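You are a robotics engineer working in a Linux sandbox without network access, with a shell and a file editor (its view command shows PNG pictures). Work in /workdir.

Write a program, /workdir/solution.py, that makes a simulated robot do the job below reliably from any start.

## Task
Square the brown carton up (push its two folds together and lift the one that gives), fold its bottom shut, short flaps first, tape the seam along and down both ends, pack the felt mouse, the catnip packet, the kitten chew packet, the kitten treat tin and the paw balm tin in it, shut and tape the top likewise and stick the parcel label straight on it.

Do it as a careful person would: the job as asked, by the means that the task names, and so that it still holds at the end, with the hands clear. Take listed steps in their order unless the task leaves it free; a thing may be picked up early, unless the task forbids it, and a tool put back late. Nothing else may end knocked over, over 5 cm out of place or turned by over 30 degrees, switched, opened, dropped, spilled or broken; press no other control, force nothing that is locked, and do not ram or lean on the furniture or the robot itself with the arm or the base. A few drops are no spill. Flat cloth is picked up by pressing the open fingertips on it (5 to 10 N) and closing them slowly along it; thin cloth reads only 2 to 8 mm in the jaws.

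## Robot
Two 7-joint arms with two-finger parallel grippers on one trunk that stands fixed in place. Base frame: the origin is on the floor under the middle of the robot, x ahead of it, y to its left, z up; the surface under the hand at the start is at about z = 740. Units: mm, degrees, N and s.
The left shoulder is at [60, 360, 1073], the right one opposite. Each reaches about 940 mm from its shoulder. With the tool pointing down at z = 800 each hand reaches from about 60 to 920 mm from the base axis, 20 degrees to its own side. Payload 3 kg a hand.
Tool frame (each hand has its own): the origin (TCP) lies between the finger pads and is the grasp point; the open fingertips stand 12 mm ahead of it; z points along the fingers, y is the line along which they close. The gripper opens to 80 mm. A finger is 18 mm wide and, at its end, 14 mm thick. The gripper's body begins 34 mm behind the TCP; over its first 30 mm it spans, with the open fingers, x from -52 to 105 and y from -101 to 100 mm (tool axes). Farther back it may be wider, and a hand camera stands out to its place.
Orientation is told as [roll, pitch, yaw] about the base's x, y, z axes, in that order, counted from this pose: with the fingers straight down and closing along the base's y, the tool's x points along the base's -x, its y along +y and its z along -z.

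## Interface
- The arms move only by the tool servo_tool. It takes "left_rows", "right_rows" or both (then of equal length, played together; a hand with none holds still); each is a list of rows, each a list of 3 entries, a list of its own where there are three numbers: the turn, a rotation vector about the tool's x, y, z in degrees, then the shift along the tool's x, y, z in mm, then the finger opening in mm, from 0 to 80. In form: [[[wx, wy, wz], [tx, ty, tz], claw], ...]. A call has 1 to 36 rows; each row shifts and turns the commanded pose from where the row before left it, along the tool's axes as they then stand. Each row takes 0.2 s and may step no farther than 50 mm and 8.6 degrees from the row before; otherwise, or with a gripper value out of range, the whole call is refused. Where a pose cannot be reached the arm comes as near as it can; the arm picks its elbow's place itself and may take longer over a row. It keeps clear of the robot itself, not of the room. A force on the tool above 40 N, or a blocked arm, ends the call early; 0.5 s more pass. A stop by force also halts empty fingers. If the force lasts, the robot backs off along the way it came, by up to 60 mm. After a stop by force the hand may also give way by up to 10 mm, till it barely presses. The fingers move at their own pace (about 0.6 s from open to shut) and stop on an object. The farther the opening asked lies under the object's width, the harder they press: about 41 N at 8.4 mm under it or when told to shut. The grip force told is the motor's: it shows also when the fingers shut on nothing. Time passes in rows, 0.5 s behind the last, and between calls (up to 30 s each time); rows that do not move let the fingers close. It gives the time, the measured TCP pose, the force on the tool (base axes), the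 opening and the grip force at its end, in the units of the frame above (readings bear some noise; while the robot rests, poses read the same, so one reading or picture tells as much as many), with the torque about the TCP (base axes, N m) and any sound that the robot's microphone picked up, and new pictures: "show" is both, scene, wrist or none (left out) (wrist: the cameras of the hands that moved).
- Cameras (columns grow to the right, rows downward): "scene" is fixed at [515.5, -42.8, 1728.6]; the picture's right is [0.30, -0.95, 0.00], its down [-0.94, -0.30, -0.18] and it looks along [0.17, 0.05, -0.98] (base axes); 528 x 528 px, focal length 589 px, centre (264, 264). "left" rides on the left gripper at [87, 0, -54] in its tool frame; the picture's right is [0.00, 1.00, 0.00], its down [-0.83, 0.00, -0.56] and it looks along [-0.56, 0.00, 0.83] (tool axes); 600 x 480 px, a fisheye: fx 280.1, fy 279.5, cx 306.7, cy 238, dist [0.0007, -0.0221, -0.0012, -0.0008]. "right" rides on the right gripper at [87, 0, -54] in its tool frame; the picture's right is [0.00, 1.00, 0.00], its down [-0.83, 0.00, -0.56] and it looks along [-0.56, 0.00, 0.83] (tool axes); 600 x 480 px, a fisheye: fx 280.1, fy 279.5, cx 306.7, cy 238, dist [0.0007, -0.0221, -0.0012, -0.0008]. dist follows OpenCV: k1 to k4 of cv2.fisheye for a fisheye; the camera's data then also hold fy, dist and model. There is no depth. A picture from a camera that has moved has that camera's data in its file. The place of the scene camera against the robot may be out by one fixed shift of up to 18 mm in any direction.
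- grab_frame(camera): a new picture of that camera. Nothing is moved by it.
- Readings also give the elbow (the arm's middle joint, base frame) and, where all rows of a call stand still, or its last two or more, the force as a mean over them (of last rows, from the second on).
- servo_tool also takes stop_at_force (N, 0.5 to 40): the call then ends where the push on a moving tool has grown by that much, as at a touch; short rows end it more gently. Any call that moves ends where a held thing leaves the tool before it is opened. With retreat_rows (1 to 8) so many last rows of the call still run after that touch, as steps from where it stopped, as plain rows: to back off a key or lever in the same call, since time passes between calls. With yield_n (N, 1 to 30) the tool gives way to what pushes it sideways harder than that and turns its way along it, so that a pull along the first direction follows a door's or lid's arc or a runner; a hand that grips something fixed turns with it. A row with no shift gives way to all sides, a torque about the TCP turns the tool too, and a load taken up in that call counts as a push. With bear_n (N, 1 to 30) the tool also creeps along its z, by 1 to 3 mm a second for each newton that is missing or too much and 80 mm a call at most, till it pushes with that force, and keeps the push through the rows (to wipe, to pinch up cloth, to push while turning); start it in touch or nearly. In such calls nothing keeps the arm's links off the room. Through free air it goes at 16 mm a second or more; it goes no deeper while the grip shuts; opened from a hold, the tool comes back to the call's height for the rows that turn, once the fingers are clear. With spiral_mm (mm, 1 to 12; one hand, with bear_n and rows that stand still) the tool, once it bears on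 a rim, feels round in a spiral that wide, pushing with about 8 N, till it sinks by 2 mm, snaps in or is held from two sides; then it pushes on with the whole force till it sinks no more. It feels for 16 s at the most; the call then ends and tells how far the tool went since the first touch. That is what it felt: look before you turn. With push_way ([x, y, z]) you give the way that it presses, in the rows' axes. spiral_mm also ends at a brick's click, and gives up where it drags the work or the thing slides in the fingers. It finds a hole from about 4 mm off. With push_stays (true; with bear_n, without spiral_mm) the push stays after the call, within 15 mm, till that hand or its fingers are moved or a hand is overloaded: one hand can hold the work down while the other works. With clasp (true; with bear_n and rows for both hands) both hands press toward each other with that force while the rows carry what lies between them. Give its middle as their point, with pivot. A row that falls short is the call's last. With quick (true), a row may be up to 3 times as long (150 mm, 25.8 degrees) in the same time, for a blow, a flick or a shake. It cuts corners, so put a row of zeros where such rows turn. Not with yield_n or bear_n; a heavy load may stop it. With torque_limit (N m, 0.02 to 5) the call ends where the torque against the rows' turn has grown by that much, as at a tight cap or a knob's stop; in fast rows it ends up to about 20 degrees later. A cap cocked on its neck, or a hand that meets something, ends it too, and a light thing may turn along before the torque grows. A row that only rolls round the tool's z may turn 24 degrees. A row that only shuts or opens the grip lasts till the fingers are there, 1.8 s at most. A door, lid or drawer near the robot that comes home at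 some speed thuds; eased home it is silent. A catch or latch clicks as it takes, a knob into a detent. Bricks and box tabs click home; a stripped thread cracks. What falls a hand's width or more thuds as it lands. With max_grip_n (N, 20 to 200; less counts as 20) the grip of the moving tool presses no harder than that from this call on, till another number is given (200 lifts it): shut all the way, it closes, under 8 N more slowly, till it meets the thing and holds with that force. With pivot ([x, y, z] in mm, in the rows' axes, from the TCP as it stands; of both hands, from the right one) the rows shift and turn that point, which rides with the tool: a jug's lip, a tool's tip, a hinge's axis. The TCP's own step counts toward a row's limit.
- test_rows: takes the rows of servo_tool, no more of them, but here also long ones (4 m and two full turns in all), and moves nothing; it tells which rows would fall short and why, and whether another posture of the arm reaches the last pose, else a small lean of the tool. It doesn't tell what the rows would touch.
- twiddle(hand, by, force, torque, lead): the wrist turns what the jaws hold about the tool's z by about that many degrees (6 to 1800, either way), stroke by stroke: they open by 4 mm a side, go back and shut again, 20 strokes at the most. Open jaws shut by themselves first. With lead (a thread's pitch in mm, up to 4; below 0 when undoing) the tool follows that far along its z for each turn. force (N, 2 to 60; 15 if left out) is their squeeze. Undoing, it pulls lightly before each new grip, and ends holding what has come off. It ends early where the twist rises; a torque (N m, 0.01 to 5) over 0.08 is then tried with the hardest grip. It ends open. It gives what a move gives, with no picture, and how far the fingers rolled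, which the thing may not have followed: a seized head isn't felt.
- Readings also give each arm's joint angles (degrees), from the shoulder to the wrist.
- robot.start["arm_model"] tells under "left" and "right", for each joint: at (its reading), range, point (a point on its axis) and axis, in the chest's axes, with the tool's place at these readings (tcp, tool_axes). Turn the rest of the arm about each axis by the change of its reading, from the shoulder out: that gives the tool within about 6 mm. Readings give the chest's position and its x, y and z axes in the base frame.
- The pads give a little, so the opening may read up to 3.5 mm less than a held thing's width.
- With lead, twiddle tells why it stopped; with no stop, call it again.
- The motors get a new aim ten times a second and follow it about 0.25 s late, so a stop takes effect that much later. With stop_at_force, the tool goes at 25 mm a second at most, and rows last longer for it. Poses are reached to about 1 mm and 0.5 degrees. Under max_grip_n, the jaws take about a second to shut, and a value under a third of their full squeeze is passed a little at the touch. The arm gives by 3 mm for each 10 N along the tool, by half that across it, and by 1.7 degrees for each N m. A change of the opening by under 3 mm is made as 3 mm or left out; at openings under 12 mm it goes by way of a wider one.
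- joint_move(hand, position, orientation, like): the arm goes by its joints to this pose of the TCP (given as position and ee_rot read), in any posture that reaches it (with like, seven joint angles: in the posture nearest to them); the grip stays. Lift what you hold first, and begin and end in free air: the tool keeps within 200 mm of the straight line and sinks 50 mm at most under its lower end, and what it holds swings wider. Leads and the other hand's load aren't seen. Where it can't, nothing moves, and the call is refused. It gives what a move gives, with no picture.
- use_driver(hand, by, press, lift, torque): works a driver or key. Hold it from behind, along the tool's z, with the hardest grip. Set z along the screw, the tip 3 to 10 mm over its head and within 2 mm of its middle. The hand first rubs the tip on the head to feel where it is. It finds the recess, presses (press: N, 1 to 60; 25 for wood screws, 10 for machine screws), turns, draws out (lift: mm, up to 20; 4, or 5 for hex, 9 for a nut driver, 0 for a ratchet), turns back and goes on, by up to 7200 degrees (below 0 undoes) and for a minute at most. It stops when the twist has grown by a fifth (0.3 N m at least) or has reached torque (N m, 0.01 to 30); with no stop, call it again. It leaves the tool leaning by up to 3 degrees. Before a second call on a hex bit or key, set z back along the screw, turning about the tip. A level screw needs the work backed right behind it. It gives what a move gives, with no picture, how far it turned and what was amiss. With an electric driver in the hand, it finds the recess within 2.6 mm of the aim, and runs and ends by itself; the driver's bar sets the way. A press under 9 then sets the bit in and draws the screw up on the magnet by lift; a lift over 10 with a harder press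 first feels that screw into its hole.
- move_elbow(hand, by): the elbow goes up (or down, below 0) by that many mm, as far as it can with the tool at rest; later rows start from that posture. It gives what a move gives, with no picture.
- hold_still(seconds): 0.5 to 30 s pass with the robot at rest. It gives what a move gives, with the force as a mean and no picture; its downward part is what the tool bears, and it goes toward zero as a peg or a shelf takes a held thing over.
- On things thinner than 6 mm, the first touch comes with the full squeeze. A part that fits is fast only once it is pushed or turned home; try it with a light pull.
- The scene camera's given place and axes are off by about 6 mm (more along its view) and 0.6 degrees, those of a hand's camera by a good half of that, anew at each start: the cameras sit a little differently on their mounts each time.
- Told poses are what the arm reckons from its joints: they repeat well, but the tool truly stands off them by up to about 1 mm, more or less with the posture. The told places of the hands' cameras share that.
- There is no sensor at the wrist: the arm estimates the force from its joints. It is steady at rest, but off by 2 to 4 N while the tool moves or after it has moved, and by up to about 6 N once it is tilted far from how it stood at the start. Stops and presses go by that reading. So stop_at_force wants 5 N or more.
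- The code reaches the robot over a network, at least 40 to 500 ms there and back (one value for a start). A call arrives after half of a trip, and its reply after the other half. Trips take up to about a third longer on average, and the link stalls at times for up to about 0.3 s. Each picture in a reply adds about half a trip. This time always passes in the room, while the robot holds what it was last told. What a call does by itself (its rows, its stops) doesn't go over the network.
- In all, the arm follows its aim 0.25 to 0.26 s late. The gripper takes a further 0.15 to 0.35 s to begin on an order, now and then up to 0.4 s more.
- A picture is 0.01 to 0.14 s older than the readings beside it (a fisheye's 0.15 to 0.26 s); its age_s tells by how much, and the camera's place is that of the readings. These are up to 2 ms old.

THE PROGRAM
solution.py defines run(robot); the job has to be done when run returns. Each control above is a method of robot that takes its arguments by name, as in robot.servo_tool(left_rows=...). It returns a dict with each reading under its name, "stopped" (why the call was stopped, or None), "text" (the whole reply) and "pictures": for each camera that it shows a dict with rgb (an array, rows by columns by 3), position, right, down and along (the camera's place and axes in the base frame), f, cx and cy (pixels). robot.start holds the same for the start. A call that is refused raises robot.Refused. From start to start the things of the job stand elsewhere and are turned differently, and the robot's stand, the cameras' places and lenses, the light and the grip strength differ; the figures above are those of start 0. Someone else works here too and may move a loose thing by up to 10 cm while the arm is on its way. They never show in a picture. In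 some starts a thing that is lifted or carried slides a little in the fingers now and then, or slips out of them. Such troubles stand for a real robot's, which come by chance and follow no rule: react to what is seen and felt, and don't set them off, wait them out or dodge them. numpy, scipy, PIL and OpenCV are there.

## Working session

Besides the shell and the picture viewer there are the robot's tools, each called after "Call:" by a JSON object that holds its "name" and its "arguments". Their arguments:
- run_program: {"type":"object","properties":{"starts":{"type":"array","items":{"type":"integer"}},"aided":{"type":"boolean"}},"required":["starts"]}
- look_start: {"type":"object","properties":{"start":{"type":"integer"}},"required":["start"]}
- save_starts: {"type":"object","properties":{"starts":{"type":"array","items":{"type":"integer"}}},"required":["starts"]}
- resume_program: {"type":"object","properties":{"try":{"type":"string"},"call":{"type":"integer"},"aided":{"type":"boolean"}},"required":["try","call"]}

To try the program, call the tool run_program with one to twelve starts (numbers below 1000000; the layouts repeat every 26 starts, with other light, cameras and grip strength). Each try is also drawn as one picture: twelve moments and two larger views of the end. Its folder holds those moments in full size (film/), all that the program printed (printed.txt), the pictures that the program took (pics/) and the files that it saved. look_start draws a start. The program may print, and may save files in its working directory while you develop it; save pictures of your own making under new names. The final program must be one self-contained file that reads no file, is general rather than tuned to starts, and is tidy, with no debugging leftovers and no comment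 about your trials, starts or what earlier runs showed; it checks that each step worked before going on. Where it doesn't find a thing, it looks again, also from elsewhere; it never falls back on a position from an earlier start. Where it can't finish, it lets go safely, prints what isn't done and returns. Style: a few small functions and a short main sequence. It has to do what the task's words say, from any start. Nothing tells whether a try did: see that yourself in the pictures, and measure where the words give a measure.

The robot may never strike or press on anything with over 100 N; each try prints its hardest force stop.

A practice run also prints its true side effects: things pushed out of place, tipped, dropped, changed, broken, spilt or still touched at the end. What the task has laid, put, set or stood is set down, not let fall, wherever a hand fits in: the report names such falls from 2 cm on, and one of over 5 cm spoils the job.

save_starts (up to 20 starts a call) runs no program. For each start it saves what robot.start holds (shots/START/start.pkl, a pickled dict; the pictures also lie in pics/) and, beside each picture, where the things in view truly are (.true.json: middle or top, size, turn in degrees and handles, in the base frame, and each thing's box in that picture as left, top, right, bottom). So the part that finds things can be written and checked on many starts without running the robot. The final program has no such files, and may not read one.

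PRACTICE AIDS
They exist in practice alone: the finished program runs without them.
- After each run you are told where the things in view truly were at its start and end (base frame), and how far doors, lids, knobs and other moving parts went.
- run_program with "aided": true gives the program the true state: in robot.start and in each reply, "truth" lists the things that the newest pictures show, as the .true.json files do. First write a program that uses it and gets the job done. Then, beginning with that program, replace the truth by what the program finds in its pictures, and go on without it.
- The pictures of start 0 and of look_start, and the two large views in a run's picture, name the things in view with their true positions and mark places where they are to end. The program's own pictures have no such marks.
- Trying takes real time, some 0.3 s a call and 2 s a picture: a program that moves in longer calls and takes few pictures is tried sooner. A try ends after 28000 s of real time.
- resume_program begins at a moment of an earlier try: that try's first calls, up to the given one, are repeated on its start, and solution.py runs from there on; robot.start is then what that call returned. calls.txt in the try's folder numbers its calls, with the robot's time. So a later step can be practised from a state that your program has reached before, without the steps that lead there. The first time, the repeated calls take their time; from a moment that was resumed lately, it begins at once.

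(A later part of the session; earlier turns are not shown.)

```bash
cd /workdir && cat src/z_main.py src/e_pack.py
```

```text
def survey(arms, work):
    """Calibrate the cameras, and find the label, the tape gun and what else stands about."""
    arms.go(**{h: (frame((*arms.aim[h][:2, 3], 1060), arms.aim[h][:3, :3]), 80) for h in HANDS})
    first = {h: calibrate(arms, h) for h in HANDS}
    arms.go(left=OVER_FEEDER, right=OVER_GUN)
    for h in HANDS:
        arms.camera_offset[h] = max(first[h], calibrate(arms, h), key=lambda found: found[1])[0]
    print('  cal', arms.camera_offset)  # DEV
    work.label, work.gun = see_label(arms), see_gun(arms)
    work.blocks = [goods_board(work.label), gun_board(work.gun)] + things_about(arms, GOODS, work.label)


def raise_hand(arms, h):
    back = arms.aim[h] @ shift(z=-50 * (not arms.holds(h)))
    with suppress(Trouble):
        arms.go(20, **{h: [back, shift(z=max(0, 1080 - back[2, 3])) @ back]})


def let_go(arms, work, h):
    if h == 'right' and has_gun(arms):
        raise_hand(arms, h)
        put_gun_back(arms, work.gun)
    elif arms.holds(h):
        arms.move(5, feel=6, **{h: shift(z=TABLE + 14 - arms.aim[h][2, 3]) @ arms.aim[h]})
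    if arms.holds(h) or arms.claw[h] < 1:
        arms.jaws(h, min(80, arms.width(h) + 14))


def draw_back(arms, work):
    """Take the load off the hands, set down what they hold and bring them up to either side."""
    arms.aim = {h: arms.pose(h) for h in HANDS}
    with suppress(Trouble):
        arms.nudge(3, **{h: 12 * unit(arms.force(h)) if np.linalg.norm(arms.force(h)) > 5 else 0 * Z for h in HANDS})
    if has_gun(arms):  # The tape tears off while the other hand still holds the carton.
        for pose in (arms.aim['right'] @ shift(z=-160), GUN_ASIDE):
            with suppress(Trouble):
                arms.go(15, right=pose)
    for h in sorted(HANDS, key=lambda h: (arms.holds(h), -arms.aim[h][2, 3])):
        for _ in range(2):
            with suppress(Trouble):
                let_go(arms, work, h)
        raise_hand(arms, h)
        with suppress(Trouble):
            arms.jump(h, hand((600, 380 if h == 'left' else -380, 1100)), POSTURE['down'])


def insist(arms, work, name, step):
    """Do a step; after a mishap the hands draw back and it starts anew from what they then see."""
    for _ in range(7):
        checkpoint(arms, work, name)  # DEV
        try:
            step(arms, work)
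            return True
        except Trouble as why:
            fail(arms, why)  # DEV
            print('While trying to %s: %s.' % (name, why))
            draw_back(arms, work)
            if any(map(arms.holds, HANDS)):
                break
    return False


def run(robot):
    arms, work = Arms(robot), SimpleNamespace(touched=set())
    steps = [('look round', survey),
             ('square the carton up', square_up),
             ('stand it bottom up', stand_bottom_up),
             ('shut and tape its bottom', shut_and_tape),
             ('lay it over', lay_on_end_wall),
             ('stand it upright', stand_upright),
             *[('pack the ' + good.name, partial(pack, good)) for good in GOODS],
             ('shut and tape its top', shut_and_tape),
             ('stick the label on', label_box)]
    while steps and insist(arms, work, *steps[0]):
        steps.pop(0)
    if steps:
        print('Not done: %s.' % ', '.join(name for name, _ in steps))
    else:
        draw_back(arms, work)
        print('The parcel is done.')
# The goods. A thing's frame lies in the middle of its top, x along its length.
Good = namedtuple('Good', 'name shape colour length width height grip_along grip_depth squeeze row pitch lean push_to top', defaults=[None])
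PINK, GREEN, ORANGE = ((0.14, 0.28), (0.6, 0.62)), ((-2, -0.5), (-0.34, 0.2)), ((0.18, -1), (0.6, -0.1))
PURPLE, YELLOW = ((-0.1, 0.6), (0.35, 2)), ((-0.3, -2), (0.1, -0.38))
GOODS = (Good('felt mouse', 'soft', PINK, 68, 28, 25, 0, 8, 28, -1, 0, 0, 58),
         Good('catnip packet', 'block', GREEN, 84, 44, 32, 8, 5, 4, -1, 0, 26, -58),
         Good('kitten chew packet', 'block', ORANGE, 74, 50, 34, 7, 6, 4, -1, 8, 0, 0),
         Good('kitten treat tin', 'round', PURPLE, 50, 50, 42, 3, 11, 5, 1, 12, 25, -52),
         Good('paw balm tin', 'round', YELLOW, 42, 42, 28, 3, 7, 5, 1, 12, 0, 0))
BOARD, FLOOR, SHOULDER = 750.0, -84.5, (60, 360, 1073)
PACKING_PLACE, RIGHT_ASIDE = PLACE @ shift(z=RIM_UPRIGHT), hand((640, -480, 1080), -Z, -Y)
LOOKOUTS = [hand(place, -Z, camera) for place, camera in (
    ((760, 250, 990), -X), ((620, 130, 990), Y), ((820, 300, 990), X), ((560, 330, 1020), X), ((720, 440, 990), Y),
    ((700, 380, 990), -Y), ((740, 0, 1020), -X), ((760, 0, 1020), X))]


def goods_board(label):
    return label @ shift(117, -42, -90), (170, 110, 15)


def good_block(good):
    return good.top @ shift(z=-good.height / 2), np.array([good.length, good.width, good.height]) / 2


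def good_model(good, z, eye, x, y, yaw):
    middle, half = good_block(good._replace(top=level(x, y, z, yaw)))
    if good.shape == 'block':
        return solid((middle, half))
    radius, end, lying = half[0] + 0.5, half.min(), good.width < good.length
    middle = middle @ turn(X, 90 * lying)
    middle = middle @ turn(Z, np.angle(apply(inverse(middle), eye) @ (1, 1j, 0), deg=True))
    lid = (end - 8, radius) if lying else (end, radius - 2)
    rings = [ring(middle @ shift(z=z), size, 30) for z, size in ((end, radius + 0.5), lid, (-end, radius))]
    sides = apply(middle, grid((0,), (-radius, radius), (-end, end))).reshape(2, 2, 3)
    return np.vstack(rings + [sides]), [(middle, (radius * cos(a) - 1, radius * sin(a) - 1, end)) for a in (15, 45, 75)]


def fit_good(view, good, guess, base):
    """The thing near a guess, how well its edges fit there and how much of it shows its colour."""
    offsets = (grid((-15, 0, 15), (-15, 0, 15), (0, 90)) if good.shape == 'block'
               else grid((0,), (0,), range(0, 360, 15)) if good.width < good.height else grid((-8, 8), (-8, 8), (0,)))
    model = partial(good_model, good, base + good.height, view.place)
    (x, y, yaw), quality = best_fit([view], model, around(guess, offsets), (6, 6, 7))
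    good = good._replace(top=level(x, y, base + good.height, yaw))
    middle, half = good_block(good)
    return good, quality, view.shows(good.colour, apply(middle, half * grid(*[np.linspace(-0.7, 0.7, 5)] * 3))).mean()


def spot_good(view, good, label):
    """The thing as it stands, or lies on its side, on its board or on the table. The mouse is told by its colour alone.

    As glare may hide a colour, a thing that was seen before is also sought where it was then."""
    patches = [(patch, base) for base in (BOARD, TABLE) for patch in view.patches(good.colour, base + 0.6 * good.height)[:6]
               if patch[0] > 465 and -300 < patch[1] < 510 and patch[3] < 130 and np.linalg.norm(patch[:2] - view.place[:2]) < 360
               and (gap([(*patch[:2], TABLE)], [goods_board(label)]) < 0) == (base == BOARD)]
    if good.shape == 'soft':
        return next((good._replace(top=level(*patch[:2], base + good.height, patch[2]))
                     for patch, base in patches if 55 < patch[3] < 85 and 20 < patch[4] < 40), None)
    if good.top is not None:
        patches.append((spot(good.top), good.top[2, 3] - good.height))
    best, least = None, 0.12
    for way in (good, good._replace(width=good.height, height=good.width)):
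        for patch, base in patches:
            seen, quality, share = fit_good(view, way, patch[:3], base)
            quality *= (1 if share > 0.33 else 0.7 * (good.top is not None)) * (0.85 if way.width < way.height else 1)
            FITS.append((int(way.width < way.height), *np.round(spot(seen.top)).astype(int).tolist(), round(float(quality), 2), round(float(share), 1)))  # DEV
            if quality > least:
                best, least = seen, quality
    QUALITY[0] = least  # DEV
    return best


def things_about(arms, goods, label):
    """The blocks of the label's feeder and of those goods that the left hand sees."""
    view = look(arms, 'left')
    seen = [spot_good(view, good, label) for good in goods]
    return [good_block(good) for good in seen if good] + [(label, (60, 42, 8)), feeder_model(*spot(label))[1][1]]


def carton_blocks(box):
    return [(box, (114, 89, 93)), (box @ shift(y=HALF_W) @ turn(X, OPEN[3]) @ shift(z=45), (112, 10, 45))]


def overreach(pose):
    """By how much the left wrist would lie too far from its shoulder."""
    arm = apply(inverse(pose), SHOULDER) + 207 * Z
    return max(0, np.hypot(arm[2], np.hypot(*arm[:2]) - 88) - 710)


@cache
def swept(opening):
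    """The outline of the hand on its way to the tool's origin."""
    return np.vstack([hand_outline(shift(z=-back), opening) for back in (0, 18, 45, 85, 130)])


def strain(pose):
    """How awkward a pose is for the left arm."""
    twist = abs((heading(pose) + 50) % 360 - 180)
    folded = max(0, 340 - np.linalg.norm(apply(pose, -337 * Z) - SHOULDER))
    return twist / 20 + 5 * max(0, twist - 150) + 10 * overreach(pose) + folded


def grip_pose(good, yaw, askew, roll=0, pitch=0):
    middle = good.top @ turn(Z, yaw) @ shift(good.grip_along, 0, -good.grip_depth)
    return middle @ turn(Z, askew) @ turn(X, roll) @ turn(Y, pitch) @ hand((0, 0, 0), -Z, X)


def choose_grip(good, blocks):
    """The grip that is in reach, keeps the hand clear on its way and is least askew: its pose, its opening and how clear it keeps."""
    def cost(angles):
        grip = grip_pose(good, *angles)
        outline = apply(grip, swept(opening(angles[1])))
        return (10 * max(0, 7 - gap(outline, blocks)) + np.linalg.norm(angles[1:] - (0, 0, good.pitch))
                + 200 * (outline[:, 2].min() < good.top[2, 3] - good.height) + strain(grip))

    def opening(askew):
        return min(80, good.width + 22 + abs(askew) / 2 * (good.shape != 'soft'))

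    if good.length == good.width:
        choices = grid(range(0, 360, 15), (0,), (-14, -7, 0, 7, 14), range(-42, 43, 6))
    else:
        choices = grid((0, 180), range(-30, 31, 10), range(-25, 26, 5), (-40, -30, -20, -10, 0, 12, 20, 28, 40))
        blocks = blocks + [good_block(good)] * (good.shape != 'soft')
    best = min(choices, key=cost)
    grip, wide = grip_pose(good, *best), opening(best[1])
    print('   choice', best, round(gap(apply(grip, swept(wide)), blocks)), good.top[:3, 3], good.height)  # DEV
    return grip, wide, gap(apply(grip, swept(wide)), blocks)


def push_clear(arms, good, blocks):
    """Push a thing that the hand cannot get round to where it can, with shut fingers from behind. Tells if there was a way."""
    def on_way(points, way):
        return np.vstack([points + part * way for part in (0, 0.25, 0.5, 0.75, 1)])

    def cost(way):
        return (np.linalg.norm(way) / 10 + 5 * max(0, 7 - max(gap(outline + way, blocks) for outline in grips))
                + max(0, 5 - gap(on_way(rim, way), blocks)) + 2 * max(0, abs(good.top[0, 3] + way[0] - 690) - 140))

    grips = [apply(grip_pose(good, yaw, askew), swept(good.width + 22)) for yaw in (0, 180) for askew in (-20, 0, 20)]
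    rim = apply(good.top, grid(np.linspace(-0.5, 0.5, 5), (-0.4, 0, 0.4), (1,)) * (good.length, good.width, 7 - good.height))
    plans = []
    for side, slant in grid(range(0, 360, 90), (-24, -12, 0, 12, 24)):
        track = good.top @ turn(Z, side + slant)
        price, far = min((cost(far * track[:3, 0]) + abs(slant) / 5, far) for far in range(24, 133, 12))
        behind, push = np.hypot(good.length * cos(side + slant), good.width * sin(side + slant)) / 2 + 26, (far + 12) * track[:3, 0]
        for yaw, askew, lean in grid(range(0, 360, 90), (-12, 0, 12), range(-32, 33, 8)) if price < 50 else ():
            start = track @ shift(-behind, 0, 10 - good.height) @ turn(Z, yaw + askew) @ turn(Y, lean) @ hand((0, 0, 0), -Z, X, TIP)
            room = gap(np.vstack([on_way(hand_outline(start, 0), way) for way in (push, 120 * Z)]), blocks)
            if room > 0:
                plans.append((price + 8 * max(0, 7 - room) + strain(start) / 4 + abs(askew) / 4 + abs(lean) / 12, start, push))
    if not plans:
        return False
    _, start, push = min(plans, key=lambda plan: plan[0])
    print('   push', _, push, heading(start), start[:3, 2], gap(np.vstack([on_way(hand_outline(start, 0), way) for way in (push, 120 * Z)]), blocks))  # DEV
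    arms.nudge(left=max(0, 990 - arms.aim['left'][2, 3]) * Z)
    arms.travel('left', shift(z=220) @ start, 0)
    arms.go(20, left=shift(z=70) @ start)
    arms.move(6, feel=7, left=start)
    show(arms, 'behind %s' % start[:3, 3], ('left',), q=True)  # DEV
    arms.move(5, feel=8, left=frame(push) @ arms.aim['left'])
    show(arms, 'pushed', ('left',), q=True)  # DEV
    arms.go(20, left=[frame(z * Z - 4 * unit(push)) @ arms.aim['left'] for z in (0, 220)])
    return True


def place_away_from(good, blocks):
    """A place for the carton that leaves room round a thing."""
    def cost(way):
        room = gap([good.top[:3, 3] - way], carton_blocks(PACKING_PLACE)[:1])
        return np.linalg.norm(way) / 5 - min(room, 110) + 5 * max(0, 12 - gap(foot + way, blocks))

    foot = apply(PACKING_PLACE, grid(np.linspace(-114, 114, 7), (-89, 0, 89), (FLOOR,)))
    return frame(min(grid(range(0, 101, 10), range(-100, 61, 10), (0,)), key=cost)) @ PACKING_PLACE


def drag_carton(arms, work, goal):
    """The right hand slides the open carton by its right flap. Tells if there was need to."""
    def at_flap(box, z):
        return box @ hand((3, -HALF_W, z))

    if is_at(work.carton.frame, goal, 30):
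        return False
    arms.nudge(25, left=max(0, 220 - arms.aim['left'][1, 3]) * Y)
    arms.travel('right', at_flap(work.carton.frame, 160), 40)
    box = see_box(arms, work.carton.frame, OPEN, ('right',)).frame
    arms.go(right=at_flap(box, 115))
    if arms.move(10, feel=8, right=at_flap(box, 60)) or not 1 < arms.jaws('right', 0, grip=200) < 7:
        raise Trouble('the flap is not in the fingers')
    arms.move(6, angle=2, right=[at_flap(box, 62), at_flap(goal, 62), at_flap(goal, 60)])
    show(arms, 'dragged', q=True)  # DEV
    arms.jaws('right', 40)
    arms.go(right=at_flap(goal, 160))
    work.carton = see_box(arms, goal, OPEN, ('right',))._replace(skew=None)
    arms.travel('right', RIGHT_ASIDE)
    return True


def search(arms, good, label):
    for place in LOOKOUTS:
        arms.travel('left', place, 80)
        seen = spot_good(look(arms, 'left'), good, label)
        report(arms, good.name, seen and seen.top)  # DEV
        if seen:
            return seen
    raise Trouble('the %s cannot be found' % good.name)


def pick(arms, work, good, others):
    """Take the thing up, and tell how it lay."""
    def blocks():
        return others + carton_blocks(work.carton.frame)

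    def see(seen):
        return find(arms, good.name, lambda views: spot_good(views[0], seen, work.label), ('left',))

    def hover(seen):
        grip, opening, room = choose_grip(seen, blocks())
        above = shift(-1.3 * overreach(grip @ shift(z=-130))) @ grip @ shift(z=-130)
        high = shift(min(0, 790 - above[0, 3]), 0, 985 - above[2, 3]) @ above
        if np.linalg.norm(swing(inverse(above) @ arms.aim['left'])) + np.linalg.norm((above - arms.aim['left'])[:3, 3]) > 40:
            arms.nudge(left=max(0, 970 - arms.aim['left'][2, 3]) * Z + min(0, 790 - arms.aim['left'][0, 3]) * X)
            arms.travel('left', high, opening)
        arms.go(left=(above if room > 2.5 else high, opening))
        return grip, room > 2.5, [above, high]

    for tries_left in (3, 2, 1, 0):
        seen = home_in(search(arms, good, work.label), hover, see, lambda seen: seen.top)
        grip, clear, way_up = hover(seen)
        if clear or not (tries_left and (drag_carton(arms, work, place_away_from(seen, others)) or push_clear(arms, seen, blocks()))):
            break
    if clear:
        arms.go(left=grip @ shift(z=-45))
    if arms.move(12, feel=10, left=[grip] if clear else [way_up[0], grip]):
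        raise Trouble('the hand met something on its way to the ' + good.name)
    for width in (seen.width, seen.height):
        if not arms.holds('left') or arms.claw['left'] > seen.width:
            arms.jaws('left', max(0, width - good.squeeze), grip=20)
    print('   grip', arms.width('left'), arms.last['left_grip_force'])  # DEV
    if not arms.holds('left') or arms.width('left') > max(seen.width, seen.height) + 6:
        raise Trouble('the %s is not well in the fingers' % good.name)
    arms.move(10, left=grip @ shift(z=-40))
    arms.move(25, left=way_up)
    return seen


def inside(box, good, height, lean=0.0, x=0.0):
    """The hand in a thing's row. It only fits into the carton lengthwise and in the middle, with its camera over the other row."""
    aside = np.interp(height, (12, 27, 36), (0, 4, 10))
    tilt = turn(Y, lean) @ shift(z=-67) @ turn(X, good.row * good.pitch)
    return box @ shift(x, good.row * (22.5 + 0.85 * good.pitch) + aside, height + 67 * cos(lean)) @ tilt @ hand((0, 0, 0), -Z, -good.row * Y)


def put_in(arms, good, box):
    """Lower the thing till it stands, and let go. If it touches too soon, it is tried once more after a new look."""
    rest = FLOOR + max(26 if good.row < 0 else 31, (good.height - good.grip_depth) * cos(good.lean) + good.width / 2 * sin(good.lean))
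    x = 0 if good.lean else 4
    arms.travel('left', inside(box, good, 150), step=25)
    for highest in (rest + 12, -10):
        box = unless_moved(box, see_box(arms, box, OPEN, ('left',)).frame)
        way = [inside(box, good, height) for height in (130, 60, 36, 27, 12, 0)]
        arms.go(left=way[0])
        if not arms.move(12, feel=8, left=way[1:] + [inside(box, good, max(-20, rest + 22), good.lean), inside(box, good, rest + 12, good.lean, x)]):
            arms.move(2, feel=5, left=inside(box, good, rest, good.lean, x))
        show(arms, 'rest %.1f' % (rest + box[2, 3]), ('left',), q=True)  # DEV
        if not arms.holds('left'):
            raise Trouble('the %s has slipped' % good.name)
        if (arms.pose('left') - box)[2, 3] < highest:
            arms.jaws('left', max(good.width, arms.width('left')) + 8)
            arms.move(20, left=inside(box, good, max(-20, rest + 26), good.lean))
            return box
        arms.move(15, left=[pose for pose in way[::-1] if pose[2, 3] > arms.aim['left'][2, 3]] + [inside(box, good, 150)])
        box = see_box(arms, box, OPEN, ('left',)).frame
    raise Trouble('the %s does not go into the carton' % good.name)


def make_room(arms, good, box):
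    """Put the shut fingers down beside the thing, and push it to its end of the carton by opening them."""
    opening, (lean, first, last) = 2 * (abs(good.push_to) - 18), (26, 0, 4) if good.push_to > 0 else (0, 4, -4)
    arms.move(left=[(inside(box, good, -15, lean, first), 0)] * 2)
    if not arms.move(8, feel=8, left=inside(box, good, FLOOR + 29, lean, first)):
        arms.move(left=[(inside(box, good, FLOOR + 29, lean * (1 - part), first + (last - first) * part), part * opening) for part in np.linspace(0.1, 1, 10)])
        show(arms, 'swept', ('left',), q=True)  # DEV
        arms.move(left=(inside(box, good, FLOOR + 29), opening - 20))


def lies_in(arms, work, good):
    """Look into the carton from above the thing's own row, then from above the other, and tell whether the thing is there."""
    for row in (good.row, -good.row):
        arms.travel('left', inside(work.carton.frame, good._replace(row=row), 150), 80)
        work.carton = see_box(arms, work.carton.frame, OPEN, ('left',))._replace(skew=None)
        packed(arms, work.carton.frame)  # DEV
        points = apply(work.carton.frame, grid(range(-110, 111, 2), range(-85, 86, 2), (FLOOR + good.height,)))
        area = 4 * look(arms, 'left').shows(good.colour, points, points).sum()
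        print('   in box', good.name, area)  # DEV
        if area > 180:
            return True
    return False


def pack(good, arms, work):
    arms.go(right=RIGHT_ASIDE)
    if good.name in work.touched and lies_in(arms, work, good):
        return
    work.touched.add(good.name)
    arms.travel('left', LOOKOUTS[0], 80)
    others = things_about(arms, [other for other in GOODS if other.name not in work.touched], work.label)
    beside_table = (shift(0, 420, -35) @ work.label, (500, 200, 100))
    good = pick(arms, work, good, others + [goods_board(shift(z=-2) @ work.label), gun_board(work.gun), beside_table])
    drag_carton(arms, work, PACKING_PLACE)
    box = put_in(arms, good, work.carton.frame)
    if good.push_to:
        make_room(arms, good, box)
    arms.move(20, left=[inside(box, good, height) for height in (-15, 0, 12, 27, 36, 60)])
    arms.move(left=inside(box, good, 150))
    if not lies_in(arms, work, good):
        raise Trouble('the %s is not in the carton' % good.name)
```

```bash
cd /workdir && cat src/c_carton.py
```

```text
# The carton. A standing carton's frame lies in the middle of its upper opening, level with the long flaps' creases.
# Its flaps come in the order near, far, right, left, and their angles count inward.
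CARD, FLAP, HALF_L, HALF_W, DEEP, TAPE = 3.6, 86.5, 111.8, 86.8, 91.0, 48.0
RIM_BOTTOM_UP, RIM_UPRIGHT = 916.5, 832.5
OPEN, SHUT = (0, 0, 0, -30), (90, 90, 90, 90)
PART_SHUT = ((55, 0, 0, -30), (55, 55, 0, -30), (87, 84, 42, -30), (88, 88, 52, 50))
PLACE = level(581, -115, 0, -20)
BEYOND_CARTON = hand((170, -30, 120))
POSTURE = {'down': (0, 10, 0, 110, 0, 60, 0), 'left ahead': (78, 38, -23, 113, -111, 64, 68),
           'right across': (-3, 22, 17, 114, 80, 75, 54), 'left clasp': (10, 40, 5, 110, 85, 85, -143),
           'right clasp': (0, 25, 0, 145, 100, 75, -165), 'left upright': (70, 30, -12, 125, -115, 75, -12),
           'left label': (-60, 25, 65, 150, -135, 27, 25), 'right gun': (-19, 20, 15, 105, -5, 55, -5)}
Carton = namedtuple('Carton', 'frame skew flaps')
Tube = namedtuple('Tube', 'wall rise')


def left_wall(skew):
    return shift(85 * sin(skew), 85 * cos(skew))


def carton_model(box, skew, upper=(0, 0, 0, 0), lower=0):
    walls = (shift(-110) @ turn(Z, -90 - skew), shift(110) @ turn(Z, 90 - skew), inverse(left_wall(skew)), left_wall(skew) @ turn(Z, 180))
    blocks = []
    for wall, half, high, angle in zip(walls, (85, 85, 110, 110), (41.5, 41.5, 45.5, 45.5), upper):
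        middle = box @ wall @ shift(0, -CARD / 2, -DEEP / 2)
        blocks.append((middle, (half, CARD / 2, high)))
        for end, bend in ((1, angle), (-1, 180 - lower)):
            blocks.append((middle @ shift(z=end * high) @ turn(X, -bend) @ shift(z=FLAP / 2), (half - 2.5, CARD / 2, FLAP / 2)))
    return solid(*blocks)


def on_long_wall(x, y, yaw, skew):
    """The frame of the carton that lies on a long wall, whose middle is at x, y."""
    return level(x, y, TABLE + CARD, yaw) @ frame(axes=np.column_stack([-Y, Z, -X])) @ left_wall(skew) @ shift(z=DEEP / 2)


def on_end_wall(x, y, yaw, skew):
    return level(x, y, TABLE + 110 + CARD, yaw) @ turn(Y, -90) @ turn(Z, skew)


def tube_model(x, y, yaw, skew):
    return carton_model(on_long_wall(x, y, yaw, skew), skew)


def left_flap_tip(box, skew, yaw):
    return level(*apply(box @ left_wall(skew), (0, CARD / 2, FLAP)), yaw)


def spot(pose):
    return (*pose[:2, 3], heading(pose))


def is_at(box, goal, slack=8):
    return np.linalg.norm((goal - box)[:2, 3]) < slack and abs(heading(goal) - heading(box)) < slack / 4


def see_tube(arms, near=None):
    """The lying carton: the frame of its lower long wall and the angle by which its short walls have risen."""
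    def finder(views):
        found = (None, 0)
        if near:
            guesses = around((*spot(near.wall), 90 - near.rise), CORNERS * (6, 6, 2))
            found = best_fit(views, tube_model, guesses, (8, 8, 3, min(7, near.rise / 4)))
        for rise in rises if found[1] < 0.135 else ():
            if found[1] < 0.165:
                guesses = grid(range(560, 840, 50), range(-200, 130, 50), (-20, -2, 16, 34), (90 - rise,))
                found = max(found, best_fit(views, tube_model, guesses, (22, 22, 7, min(7, rise / 4))), key=lambda found: found[1])
                print('   tube search', rise, found)  # DEV
        QUALITY[0] = found[1]  # DEV
        return found[0] if found[1] > 0.12 else None

    rises = (near.rise,) if near and near.rise < 60 else (2, 10, 22, 38, 55, 72)
    x, y, yaw, skew = find(arms, 'lying carton', finder, HANDS)
    return Tube(level(x, y, TABLE, yaw), 90 - skew)


def see_box(arms, box, flaps, free, busy=(), skew=None):
    """The standing carton, which is thought to be near `box`, with its flaps as in `flaps` or in one of its rows."""
    upright = box[2, 3] < RIM_BOTTOM_UP - 1

    def model(x, y, yaw, skew, *flaps):
        return carton_model(level(x, y, box[2, 3], yaw), skew, flaps, 90 * upright)

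    guesses = [(*spot(box), (-2 if upright else 2) if skew is None else skew, *row) for row in np.atleast_2d(flaps)]
    spread = (8, 8, 3, 1.5 if skew is None else 4) + (2 if flaps is SHUT else 7,) * 4
    found = find(arms, 'carton', lambda views: locate(views, model, guesses, spread, 0.13, not busy), free, busy)
    return Carton(level(*found[:2], box[2, 3], found[2]), found[3], found[4:])


def see_parcel(arms, box, free):
    """The frame of the taped carton, which looks like a block with a band round it."""
    def model(x, y, yaw, skew):
        middle = level(x, y, (box[2, 3] + TABLE) / 2, yaw) @ frame(axes=np.column_stack([X, Y + X * sin(skew), Z]))
        half = np.array([HALF_L, HALF_W, (box[2, 3] - TABLE) / 2]) + CARD / 2
        return solid((middle, half), (middle, (half[0], TAPE / 2, half[2])))

    x, y, yaw, _ = find(arms, 'carton', lambda views: locate(views, model, [(*spot(box), 0)], (8, 8, 3, 2), 0.2), free)
    return level(x, y, box[2, 3], yaw)


def unless_moved(box, seen):
    """A look from a poorer place only counts if the carton has clearly moved."""
    return seen if np.linalg.norm((seen - box)[:2, 3]) > 7 or abs(heading(seen) - heading(box)) > 4 else box


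def fold_fingers(wall, left, right, squeeze, lean_left, lean_right):
    """The hands at the two folds, which have risen by the angles `left` and `right` about the crease between them."""
    crease, poses = wall @ shift(0, -110, CARD), {}
    for h, side, length, rise, lean, tip in (('left', 1, 220, left, lean_left, 10.6), ('right', -1, 170, right, lean_right, 9.6)):
        fold = length * (side * Y * cos(rise) + Z * sin(rise)) - side * squeeze * Y
        poses[h] = crease @ hand(fold, -Z * cos(lean) - side * Y * sin(lean), side * Y, (-9 - CARD * sin(max(left, right)), 0, tip))
    return poses


def first_touch(tube, squeeze):
    """The numbers for the fingers on the carton as it lies. The left ones lean out, so that they push at the crease itself."""
    return 0, max(0, tube.rise - 2), squeeze, max(4, tube.rise - 44), min(0, tube.rise - 17)


def lack_of_room(tube, blocks):
    """The shift of the lying carton that lets the hands get at both its folds."""
    outlines = [hand_outline(pose, 50) for pose in fold_fingers(tube.wall, *first_touch(tube, -4)).values()]
    corners = apply(tube.wall, grid((-132, 132), (110, -110 - 170 * cos(tube.rise)), (CARD,)))

    def cost(way):
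        tight = np.interp([gap(outline + way, blocks) for outline in outlines], (2, 5, 10), (30, 4, 0)).sum()
        return tight + np.linalg.norm(way) / 12 + max(0, -gap(corners + way, blocks)) / 3

    print('   room', [round(gap(outline, blocks)) for outline in outlines], round(gap(corners, blocks)))  # DEV
    if gap(np.vstack(outlines), blocks) > 2.5:
        return 0 * X
    return min(grid(range(-72, 73, 8), range(-90, 91, 3), (0,)), key=cost)


def draw_aside(arms, tube, way):
    """The nearer hand presses on the carton's upper crease and slides it."""
    rise = max(0, tube.rise - 2)
    crease = tube.wall @ shift(0, 110 - 170 * cos(rise), 2 * CARD + 170 * sin(rise))
    h, other, side = ('left', 'right', 1) if crease[1, 3] > -40 else ('right', 'left', -1)
    arms.go(**{other: hand((680, crease[1, 3] - 300 * side, 1020), -Z, -side * Y)})
    arms.go(**{h: [(crease @ hand(z * Z, -Z, side * Y, TIP), 50) for z in (130, 20)]})
    arms.touch(h, 45, 3)
    arms.nudge(3, **{h: way + 4 * unit(way)})
    arms.nudge(**{h: 130 * Z})


def reach_folds(arms, tube, blocks):
    """Hover over the carton's folds, once there is room at both."""
    for _ in range(6):
        way = lack_of_room(tube, blocks)
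        print('   way', way)  # DEV
        if way.any():
            draw_aside(arms, tube, way)
        expected = Tube(frame(way) @ tube.wall, tube.rise)
        arms.go(**{h: (shift(z=130) @ pose, 50) for h, pose in fold_fingers(expected.wall, 0, tube.rise, -8, -15, -15).items()})
        tube = see_tube(arms, expected)
        if np.linalg.norm((tube.wall - expected.wall)[:3, 3]) < 12 and not lack_of_room(tube, blocks).any():
            return tube
    raise Trouble("the fingers find no room at the carton's folds")


def seat_fingers(arms, h, tube):
    """Feel a hand down into the gap beside its fold."""
    for slack in (4, 1.5, 7, -1):
        pose = fold_fingers(tube.wall, *first_touch(tube, -slack))[h]
        arms.go(15, **{h: shift(z=15) @ pose})
        arms.move(1.5, feel=6, **{h: pose})
        show(arms, 'seat %.1f' % slack, (h,))  # DEV
        if (arms.pose(h) - pose)[2, 3] < 2:
            return
    raise Trouble("the fingers do not get down beside the carton's fold")


def bend_creases(arms, tube, goal):
    """Push the two folds together, lift the one that gives and bend the creases past square, as they spring back."""
    arms.go(25, **{h: shift(z=50) @ pose for h, pose in fold_fingers(tube.wall, *first_touch(tube, -4)).items()})
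    for h in HANDS:
        seat_fingers(arms, h, tube)
    # Each key holds its rows, how far the carton has been drawn to its goal, and the numbers for the fingers.
    keys = ((0, 0, 0, 0, -2, 4, -15), (7, 0, 0, 0, 11, 4, -15), (10, 0, 0, 4, 12, 4, -10), (6, 0, 0.2, 10, 10, 4, -3), (7, 0, 0.5, 20, 8, 4, -2),
            (8, 0.4, 0.7, 35, 6, 4, -5), (10, 1, 0.7, 50, 4.5, 5, -6), (10, 1, 25, 60, 2, 15, 3), (12, 1, 58, 62, 1, 18, 15), (8, 1, 66, 72, 1, 28, 24),
            (3, 1, 66, 72, 1, 28, 24), (8, 1, 58, 62, 0, 18, 15), (8, 1, 32, 74, 0, 30, 15), (8, 1, 12, 86, 0, 36, 15))
    states = np.vstack([np.linspace(a[1:], b[1:], b[0] + 1)[1:] for a, b in zip(keys, keys[1:])])
    poses = [fold_fingers(between(tube.wall, goal, state[0]), *np.maximum(state[1:], first_touch(tube, -2))) for state in states]
    arms.move(**{h: [pose[h] for pose in poses] for h in HANDS})
    arms.nudge(2, left=12 * Y + 4 * Z, right=2 * Z - 3 * Y)
    arms.nudge(left=20 * Y + 120 * Z)
    arms.nudge(4, right=5 * Z - 40 * Y)
    arms.nudge(right=120 * Z - 100 * Y)


def square_up(arms, work):
    arms.go(left=hand((680, 130, 1020), -Z, Y), right=hand((680, -200, 1020), -Z, -Y))
    work.tube = see_tube(arms)
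    if work.tube.rise < 60:
        goal = level(660, min(-105, work.label[1, 3] - 395), TABLE, 0)
        bend_creases(arms, reach_folds(arms, work.tube, work.blocks), goal)
        arms.go(left=(hand((600, 40, 1060)), 80), right=(hand((640, -340, 1060)), 80))
        work.tube = see_tube(arms, Tube(goal, 73))
    if work.tube.rise < 60:
        raise Trouble('the carton does not stay square')


def pinch_flap(arms, grip, posture, approach, squeeze):
    arms.jump('left', frame(approach) @ grip, POSTURE[posture])
    arms.go(left=[(shift(-75, 0, approach[2] / 3) @ grip, 70), shift(-60) @ grip])
    arms.move(15, left=grip)
    if not 1 < arms.jaws('left', 0, grip=squeeze) < 7:
        raise Trouble('the flap is not in the fingers')


def stand_on_end(arms, grip, rim, camera, skew):
    """Tip the carton up by the pinched flap and set it down at its place."""
    way = []
    for part in np.linspace(0, 1, 16)[1:]:
        height = TABLE + (rim + 63.5 - TABLE) * sin(90 * part) + (grip[2, 3] - TABLE) * cos(90 * part) + min(130 * part, 25)
        way.append(shift(*grip[:2, 3] + part * ((650, -40) - grip[:2, 3]), height) @ turn(Y, 90 * part) @ frame(axes=grip[:3, :3]))
    arms.move(left=way)
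    show(arms, 'up', q=True)  # DEV
    goal = PLACE @ turn(Z, 0.4 * (skew - np.clip(skew, -2.3, 2.3))) @ shift(z=rim)
    held = goal @ left_wall(skew) @ hand((0, CARD / 2, 72), -Z, camera)
    arms.move(angle=7, left=shift(z=28) @ held, right=(goal @ hand((30, -240, 200), -Z, -Y), 0))
    for last in (False, False, True):
        arms.move(10, left=held)
        arms.touch('left', 25)
        carton = see_box(arms, goal, (0, 0, 0, 0), ('right',), ('left',), skew)
        if last or is_at(carton.frame, goal):
            return carton
        arms.nudge(5, left=14 * Z)
        held = between(carton.frame, goal, 0.75) @ inverse(carton.frame) @ arms.aim['left']


def splay_flap(arms, carton):
    """Bend the pinched left flap outward, while the right hand holds the carton down."""
    crease = carton.frame @ left_wall(carton.skew) @ shift(y=CARD / 2)
    steady = carton.frame @ inverse(left_wall(carton.skew)) @ hand((25, -CARD / 2, FLAP), -Z, -Y, TIP)
    pinched = inverse(crease) @ arms.aim['left']
    arms.go(right=[shift(z=z) @ steady for z in (70, 10)])
    arms.touch('right', 20, 2)
    show(arms, 'down %s' % pinched[:3, 3])  # DEV
    arms.move(left=[crease @ turn(X, -bend) @ pinched for bend in (*np.linspace(0, 65, 13), 65, *np.linspace(65, 35, 5))])
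    arms.jaws('left', 30)
    arms.move(left=arms.aim['left'] @ shift(z=-70))
    arms.go(right=[shift(z=50) @ steady, crease @ hand((15, -420, 190), -Z, -Y)])
    return carton._replace(flaps=OPEN)


def stand_bottom_up(arms, work):
    """Take the lying carton by its upper flap and stand it on its top flaps."""
    arms.go(left=(hand((600, 40, 1060)), 80), right=(hand((640, -340, 1060)), 80))
    work.tube = see_tube(arms, work.tube)
    if work.tube.rise < 60:
        square_up(arms, work)
    wall, rise = work.tube
    grip = left_flap_tip(on_long_wall(*spot(wall), 90 - rise), 90 - rise, heading(wall)) @ hand((25, 0, 0), X, Y)
    pinch_flap(arms, grip, 'left ahead', (-50, 60, 110), 40)
    carton = stand_on_end(arms, grip, RIM_BOTTOM_UP, -X, 91 - rise)
    work.carton = splay_flap(arms, carton)


def lay_on_end_wall(arms, work):
    """Clasp the bottom-up carton between the hands and lay it on its far wall, with its opening toward the robot."""
    def clasp(part, slack=0.0, rise=0.0):
        angle = 90 * part
        height = TABLE + 175.6 * sin(angle) + 158 * cos(angle) + min(150 * part, 12, 150 - 150 * part) + rise
        middle = level(*(start[:2, 3] + part * ((715, -120) - start[:2, 3])), height, heading(start) * (1 - part)) @ turn(Y, angle)
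        return {h: middle @ hand(side * (HALF_W + CARD / 2 + slack) * Y, -side * Y, -Z, TIP) for h, side in zip(HANDS, (1, -1))}

    arms.travel('left', work.carton.frame @ hand((0, 250, 170), -Z, Y))
    arms.travel('right', work.carton.frame @ hand((100, -200, 170), -Z, -Y))
    start = unless_moved(work.carton.frame, see_parcel(arms, work.carton.frame, HANDS)) @ shift(-62, 0, -18.5)
    for h, opening in zip(HANDS, (0, 50)):
        arms.jump(h, clasp(0, 60, 170)[h], POSTURE[h + ' clasp'])
        arms.go(**{h: (clasp(0, 40, 60)[h], opening)})
    arms.go(**clasp(0, 12))
    arms.move(3, **clasp(0, -5))
    show(arms, 'clasp')  # DEV
    poses = [clasp(0, -5, 4)] + [clasp(part, -5, 4) for part in np.linspace(0, 1, 21)[1:]]
    arms.move(15, **{h: [pose[h] for pose in poses] for h in HANDS})
    arms.move(2, **clasp(1, -5, -2))
    show(arms, 'down')  # DEV
    arms.move(3, **clasp(1, 10, -2))
    arms.go(**{h: [clasp(1, 50, 20)[h], clasp(1, 70, 200)[h]] for h in HANDS})
    arms.jump('right', hand((680, -400, 1100)), POSTURE['down'])


def stand_upright(arms, work):
    """Take the lying carton by its left flap and stand it on its bottom."""
    def model(x, y, yaw, skew):
        return carton_model(on_end_wall(x, y, yaw, skew), skew, lower=90)

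    arms.go(left=hand((560, 50, 1120)))
    x, y, yaw, skew = find(arms, 'carton on its end', lambda views: locate(views, model, [(643, -119, 0, -2)], (10, 8, 3, 1.5), 0.16), ('left',))
    grip = left_flap_tip(on_end_wall(x, y, yaw, skew), skew, yaw) @ hand((25, 0, 0), X, Z)
    pinch_flap(arms, grip, 'left upright', (-90, 40, 170), 200)
    work.carton = splay_flap(arms, stand_on_end(arms, grip, RIM_UPRIGHT, X, -2.3))


def flap_edge(crease, inward, angle, reach=FLAP):
    """A point on the outer face of a flap that is folded in by `angle`."""
    return crease + reach * (Z * cos(angle) + inward * sin(angle)) + CARD / 2 * (Z * sin(angle) - inward * cos(angle))


def press_and_roll(first, last):
    """Pairs of flap angle and depth of pressing: the pads bear on the flap's edge and take it over by friction."""
    first = first * (abs(first) > 5)
    angles = [a for a in (3, 6, 10, 15, 21, 28, 35, 45, 55, 65, 75, 85, 95, 104, 112) if first < a <= last]
    depths = np.interp([first] + angles, (0, 14, 30, 50), (5, 4.5, 2, 0.5))
    return [(first, depths[0] - short) for short in (25, 13, 7, 4, 2, 0)] + list(zip(angles, depths[1:]))


def fold_short_flap(arms, h, carton):
    """The left hand takes the near flap, the right hand the far one."""
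    end, camera = (-1, Y) if h == 'left' else (1, Y * cos(32) - X * sin(32))

    def fingers(angle, depth):
        point = flap_edge(end * HALF_L * X - 4 * Z, -end * X, angle, FLAP - depth) + 3 * end * X
        return box @ hand(point + Z * 15 * np.tan(np.radians(max(0, angle - 90))), -Z, camera, TIP)

    arms.travel(h, carton.frame @ hand((30 * end, 5 - 5 * end, 160), -Z, camera), 0)
    box, skew, flaps = see_box(arms, carton.frame, carton.flaps, (h,), skew=carton.skew)
    start = flaps[HANDS.index(h)]
    if start < 42:
        keys = press_and_roll(start, 112)
        arms.go(**{h: fingers(keys[0][0], -35)})
        arms.move(**{h: [fingers(*key) for key in keys] + [fingers(112, 0.5)] * 2
                     + [fingers(angle, 0) for angle in (95, 78, 62)] + [shift(z=z) @ fingers(55, 0) for z in (5, 40, 75)]})
        flaps[HANDS.index(h)] = 55
    arms.go(**{h: box @ (hand((-60, 300, 180), -Z, Y) if h == 'left' else hand((45, -200, 200)))})
    return Carton(box, None, flaps)


def fold_right_flap(arms, box, start):
    """The left hand holds both short flaps down till the right long flap has come over them."""
    def on_edge(angle, depth):
        dip = max(0, angle - 35)
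        point = flap_edge(45 * X - HALF_W * Y, Y, angle, FLAP - depth)
        return box @ hand(point, Y * cos(dip) - Z * sin(dip), Z, (-9, 0, 0))

    hold, keys = box @ hand((0, 14, -4.2), -Z, Y, TIP), press_and_roll(start, 35)
    arms.go(left=(shift(z=80) @ hold, 80), right=(on_edge(keys[0][0], -40), 0))
    arms.move(left=[(shift(z=z) @ hold, np.interp(z, (0, 12, 40), (62, 64, 80))) for z in np.linspace(72, 0, 10)])
    arms.move(right=[on_edge(*key) for key in keys])
    arms.move(left=[hold @ shift(out, 0, -up) for up, out in ((10, 0), (25, 3), (45, 8), (70, 15), (100, 25), (130, 40))])
    arms.move(left=box @ hand((-75, 100, 170)), right=[on_edge(48, 0.5)])
    arms.move(right=[on_edge(angle, 0.5) for angle in (56, 64, 72, 80, 80, 80)]
              + [on_edge(angle, -1) for angle in (72, 64, 56, 48, 40)] + [on_edge(30, -12), on_edge(15, -20)])


def shut_long_flaps(arms, carton):
    """The right hand lays its flap down; the left one brings the other over and stays, holding the seam."""
    def on_face(angle):
        return box @ hand(flap_edge(90 * X - HALF_W * Y, Y, angle, 55), Y * sin(35) - Z * cos(35), Z, BACK_EDGE)

    def astride(angle):
        crease = HALF_W * Y - 82 * X
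        at_tip = crease + min(62, FLAP * cos(angle) - 10) * Z + (CARD / 2 - FLAP * sin(angle)) * Y
        return box @ hand((flap_edge(crease, -Y, angle, 62) if angle > 0 else at_tip) - 25 * Y, -Z, -X, TIP)

    box = carton.frame
    arms.move(right=[along(box, 0, -25, 25) @ on_face(35)] + [on_face(a) for a in (25, 35, 45, 55, 65, 75, 83, 88, 91, 94)])
    box, _, (*_, splay) = see_box(arms, box, [(90, 90, 89, carton.flaps[3] - more) for more in (0, 25)], ('left',))
    first = min(-30, splay)
    arms.go(left=(along(box, 0, 17, 45) @ astride(first), 50))
    arms.move(15, left=[along(box, 0, 17) @ astride(first)] + [astride(angle) for angle in np.linspace(first - 7, 90, 18)])
    arms.nudge(2, left=-4 * Z)
    show(arms, 'shut')  # DEV
    arms.move(right=[along(box, 0, -out, up) @ on_face(94) for out, up in ((20, 40), (150, 140))])
    arms.go(right=box @ BEYOND_CARTON)
    box, _, flaps = see_box(arms, box, grid((90,), (90,), (89, 55), (89, 50, splay)), ('right',), ('left',))
    if min(flaps[2:]) < 75:
        raise Trouble('the long flaps are not held shut')
    return box


def shut_flaps(arms, carton):
    """Fold in the flaps that are still open, the short ones first."""
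    for h in HANDS:
        carton = fold_short_flap(arms, h, carton)
    arms.jump('right', carton.frame @ hand((45, -230, 160), Y, Z), POSTURE['right across'])
    arms.go(left=(carton.frame @ hand((0, 14, 150), -Z, Y), 80))
    carton = see_box(arms, carton.frame, carton.flaps, ('left',))
    if carton.flaps[2] < 25:
        if min(carton.flaps[:2]) < 42:
            raise Trouble('a short flap does not stay folded')
        fold_right_flap(arms, carton.frame, carton.flaps[2])
        carton = see_box(arms, carton.frame, (87, 84, 38, carton.flaps[3]), ('left',))
    else:
        arms.go(left=carton.frame @ hand((-75, 100, 170)))
    if carton.flaps[2] < 25:
        raise Trouble('a long flap does not stay folded')
    return shut_long_flaps(arms, carton)


def taping_place(view, rim):
    """Where the hand with the tape gun has room behind the carton: nearer than usual if the white leaflet leans there."""
    table = np.median(view.tone[100:400, 150:450] @ (-1, 0, 1))
    for back in range(45, 0, -3):
        foot = apply(PLACE, (388 - 0.36 * (rim - TABLE) - back, -25, TABLE)) + grid((0,), (0, 8, 16, 24), (0,))
        if (sample(view.tone, view.project(foot)) @ (-1, 0, 1)).max() > table + 0.25:
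            return PLACE @ shift(-back, 0, rim)
    return PLACE @ shift(z=rim)


def slide_to_place(arms, box):
    """The right hand joins the left on the shut flaps, and together they slide the carton to where it is taped."""
    goal = taping_place(look(arms, 'right'), box[2, 3])
    print('   goal', spot(goal))  # DEV
    for _ in range(2):
        if not is_at(box, goal):
            press = box @ hand((100, -38, -2.5), -Z * cos(8) - X * sin(8), -X, BACK_EDGE)
            arms.go(right=[(shift(z=z) @ press, 50) for z in (50, 14)])
            arms.move(2, right=press)
            show(arms, 'both', q=True)  # DEV
            arms.move(4, angle=1, **{h: goal @ inverse(box) @ arms.aim[h] for h in HANDS})
            show(arms, 'slid')  # DEV
            arms.go(right=[shift(z=40) @ arms.aim['right'], goal @ BEYOND_CARTON])
            box = see_box(arms, goal, SHUT, ('right',), ('left',)).frame
    return box
```

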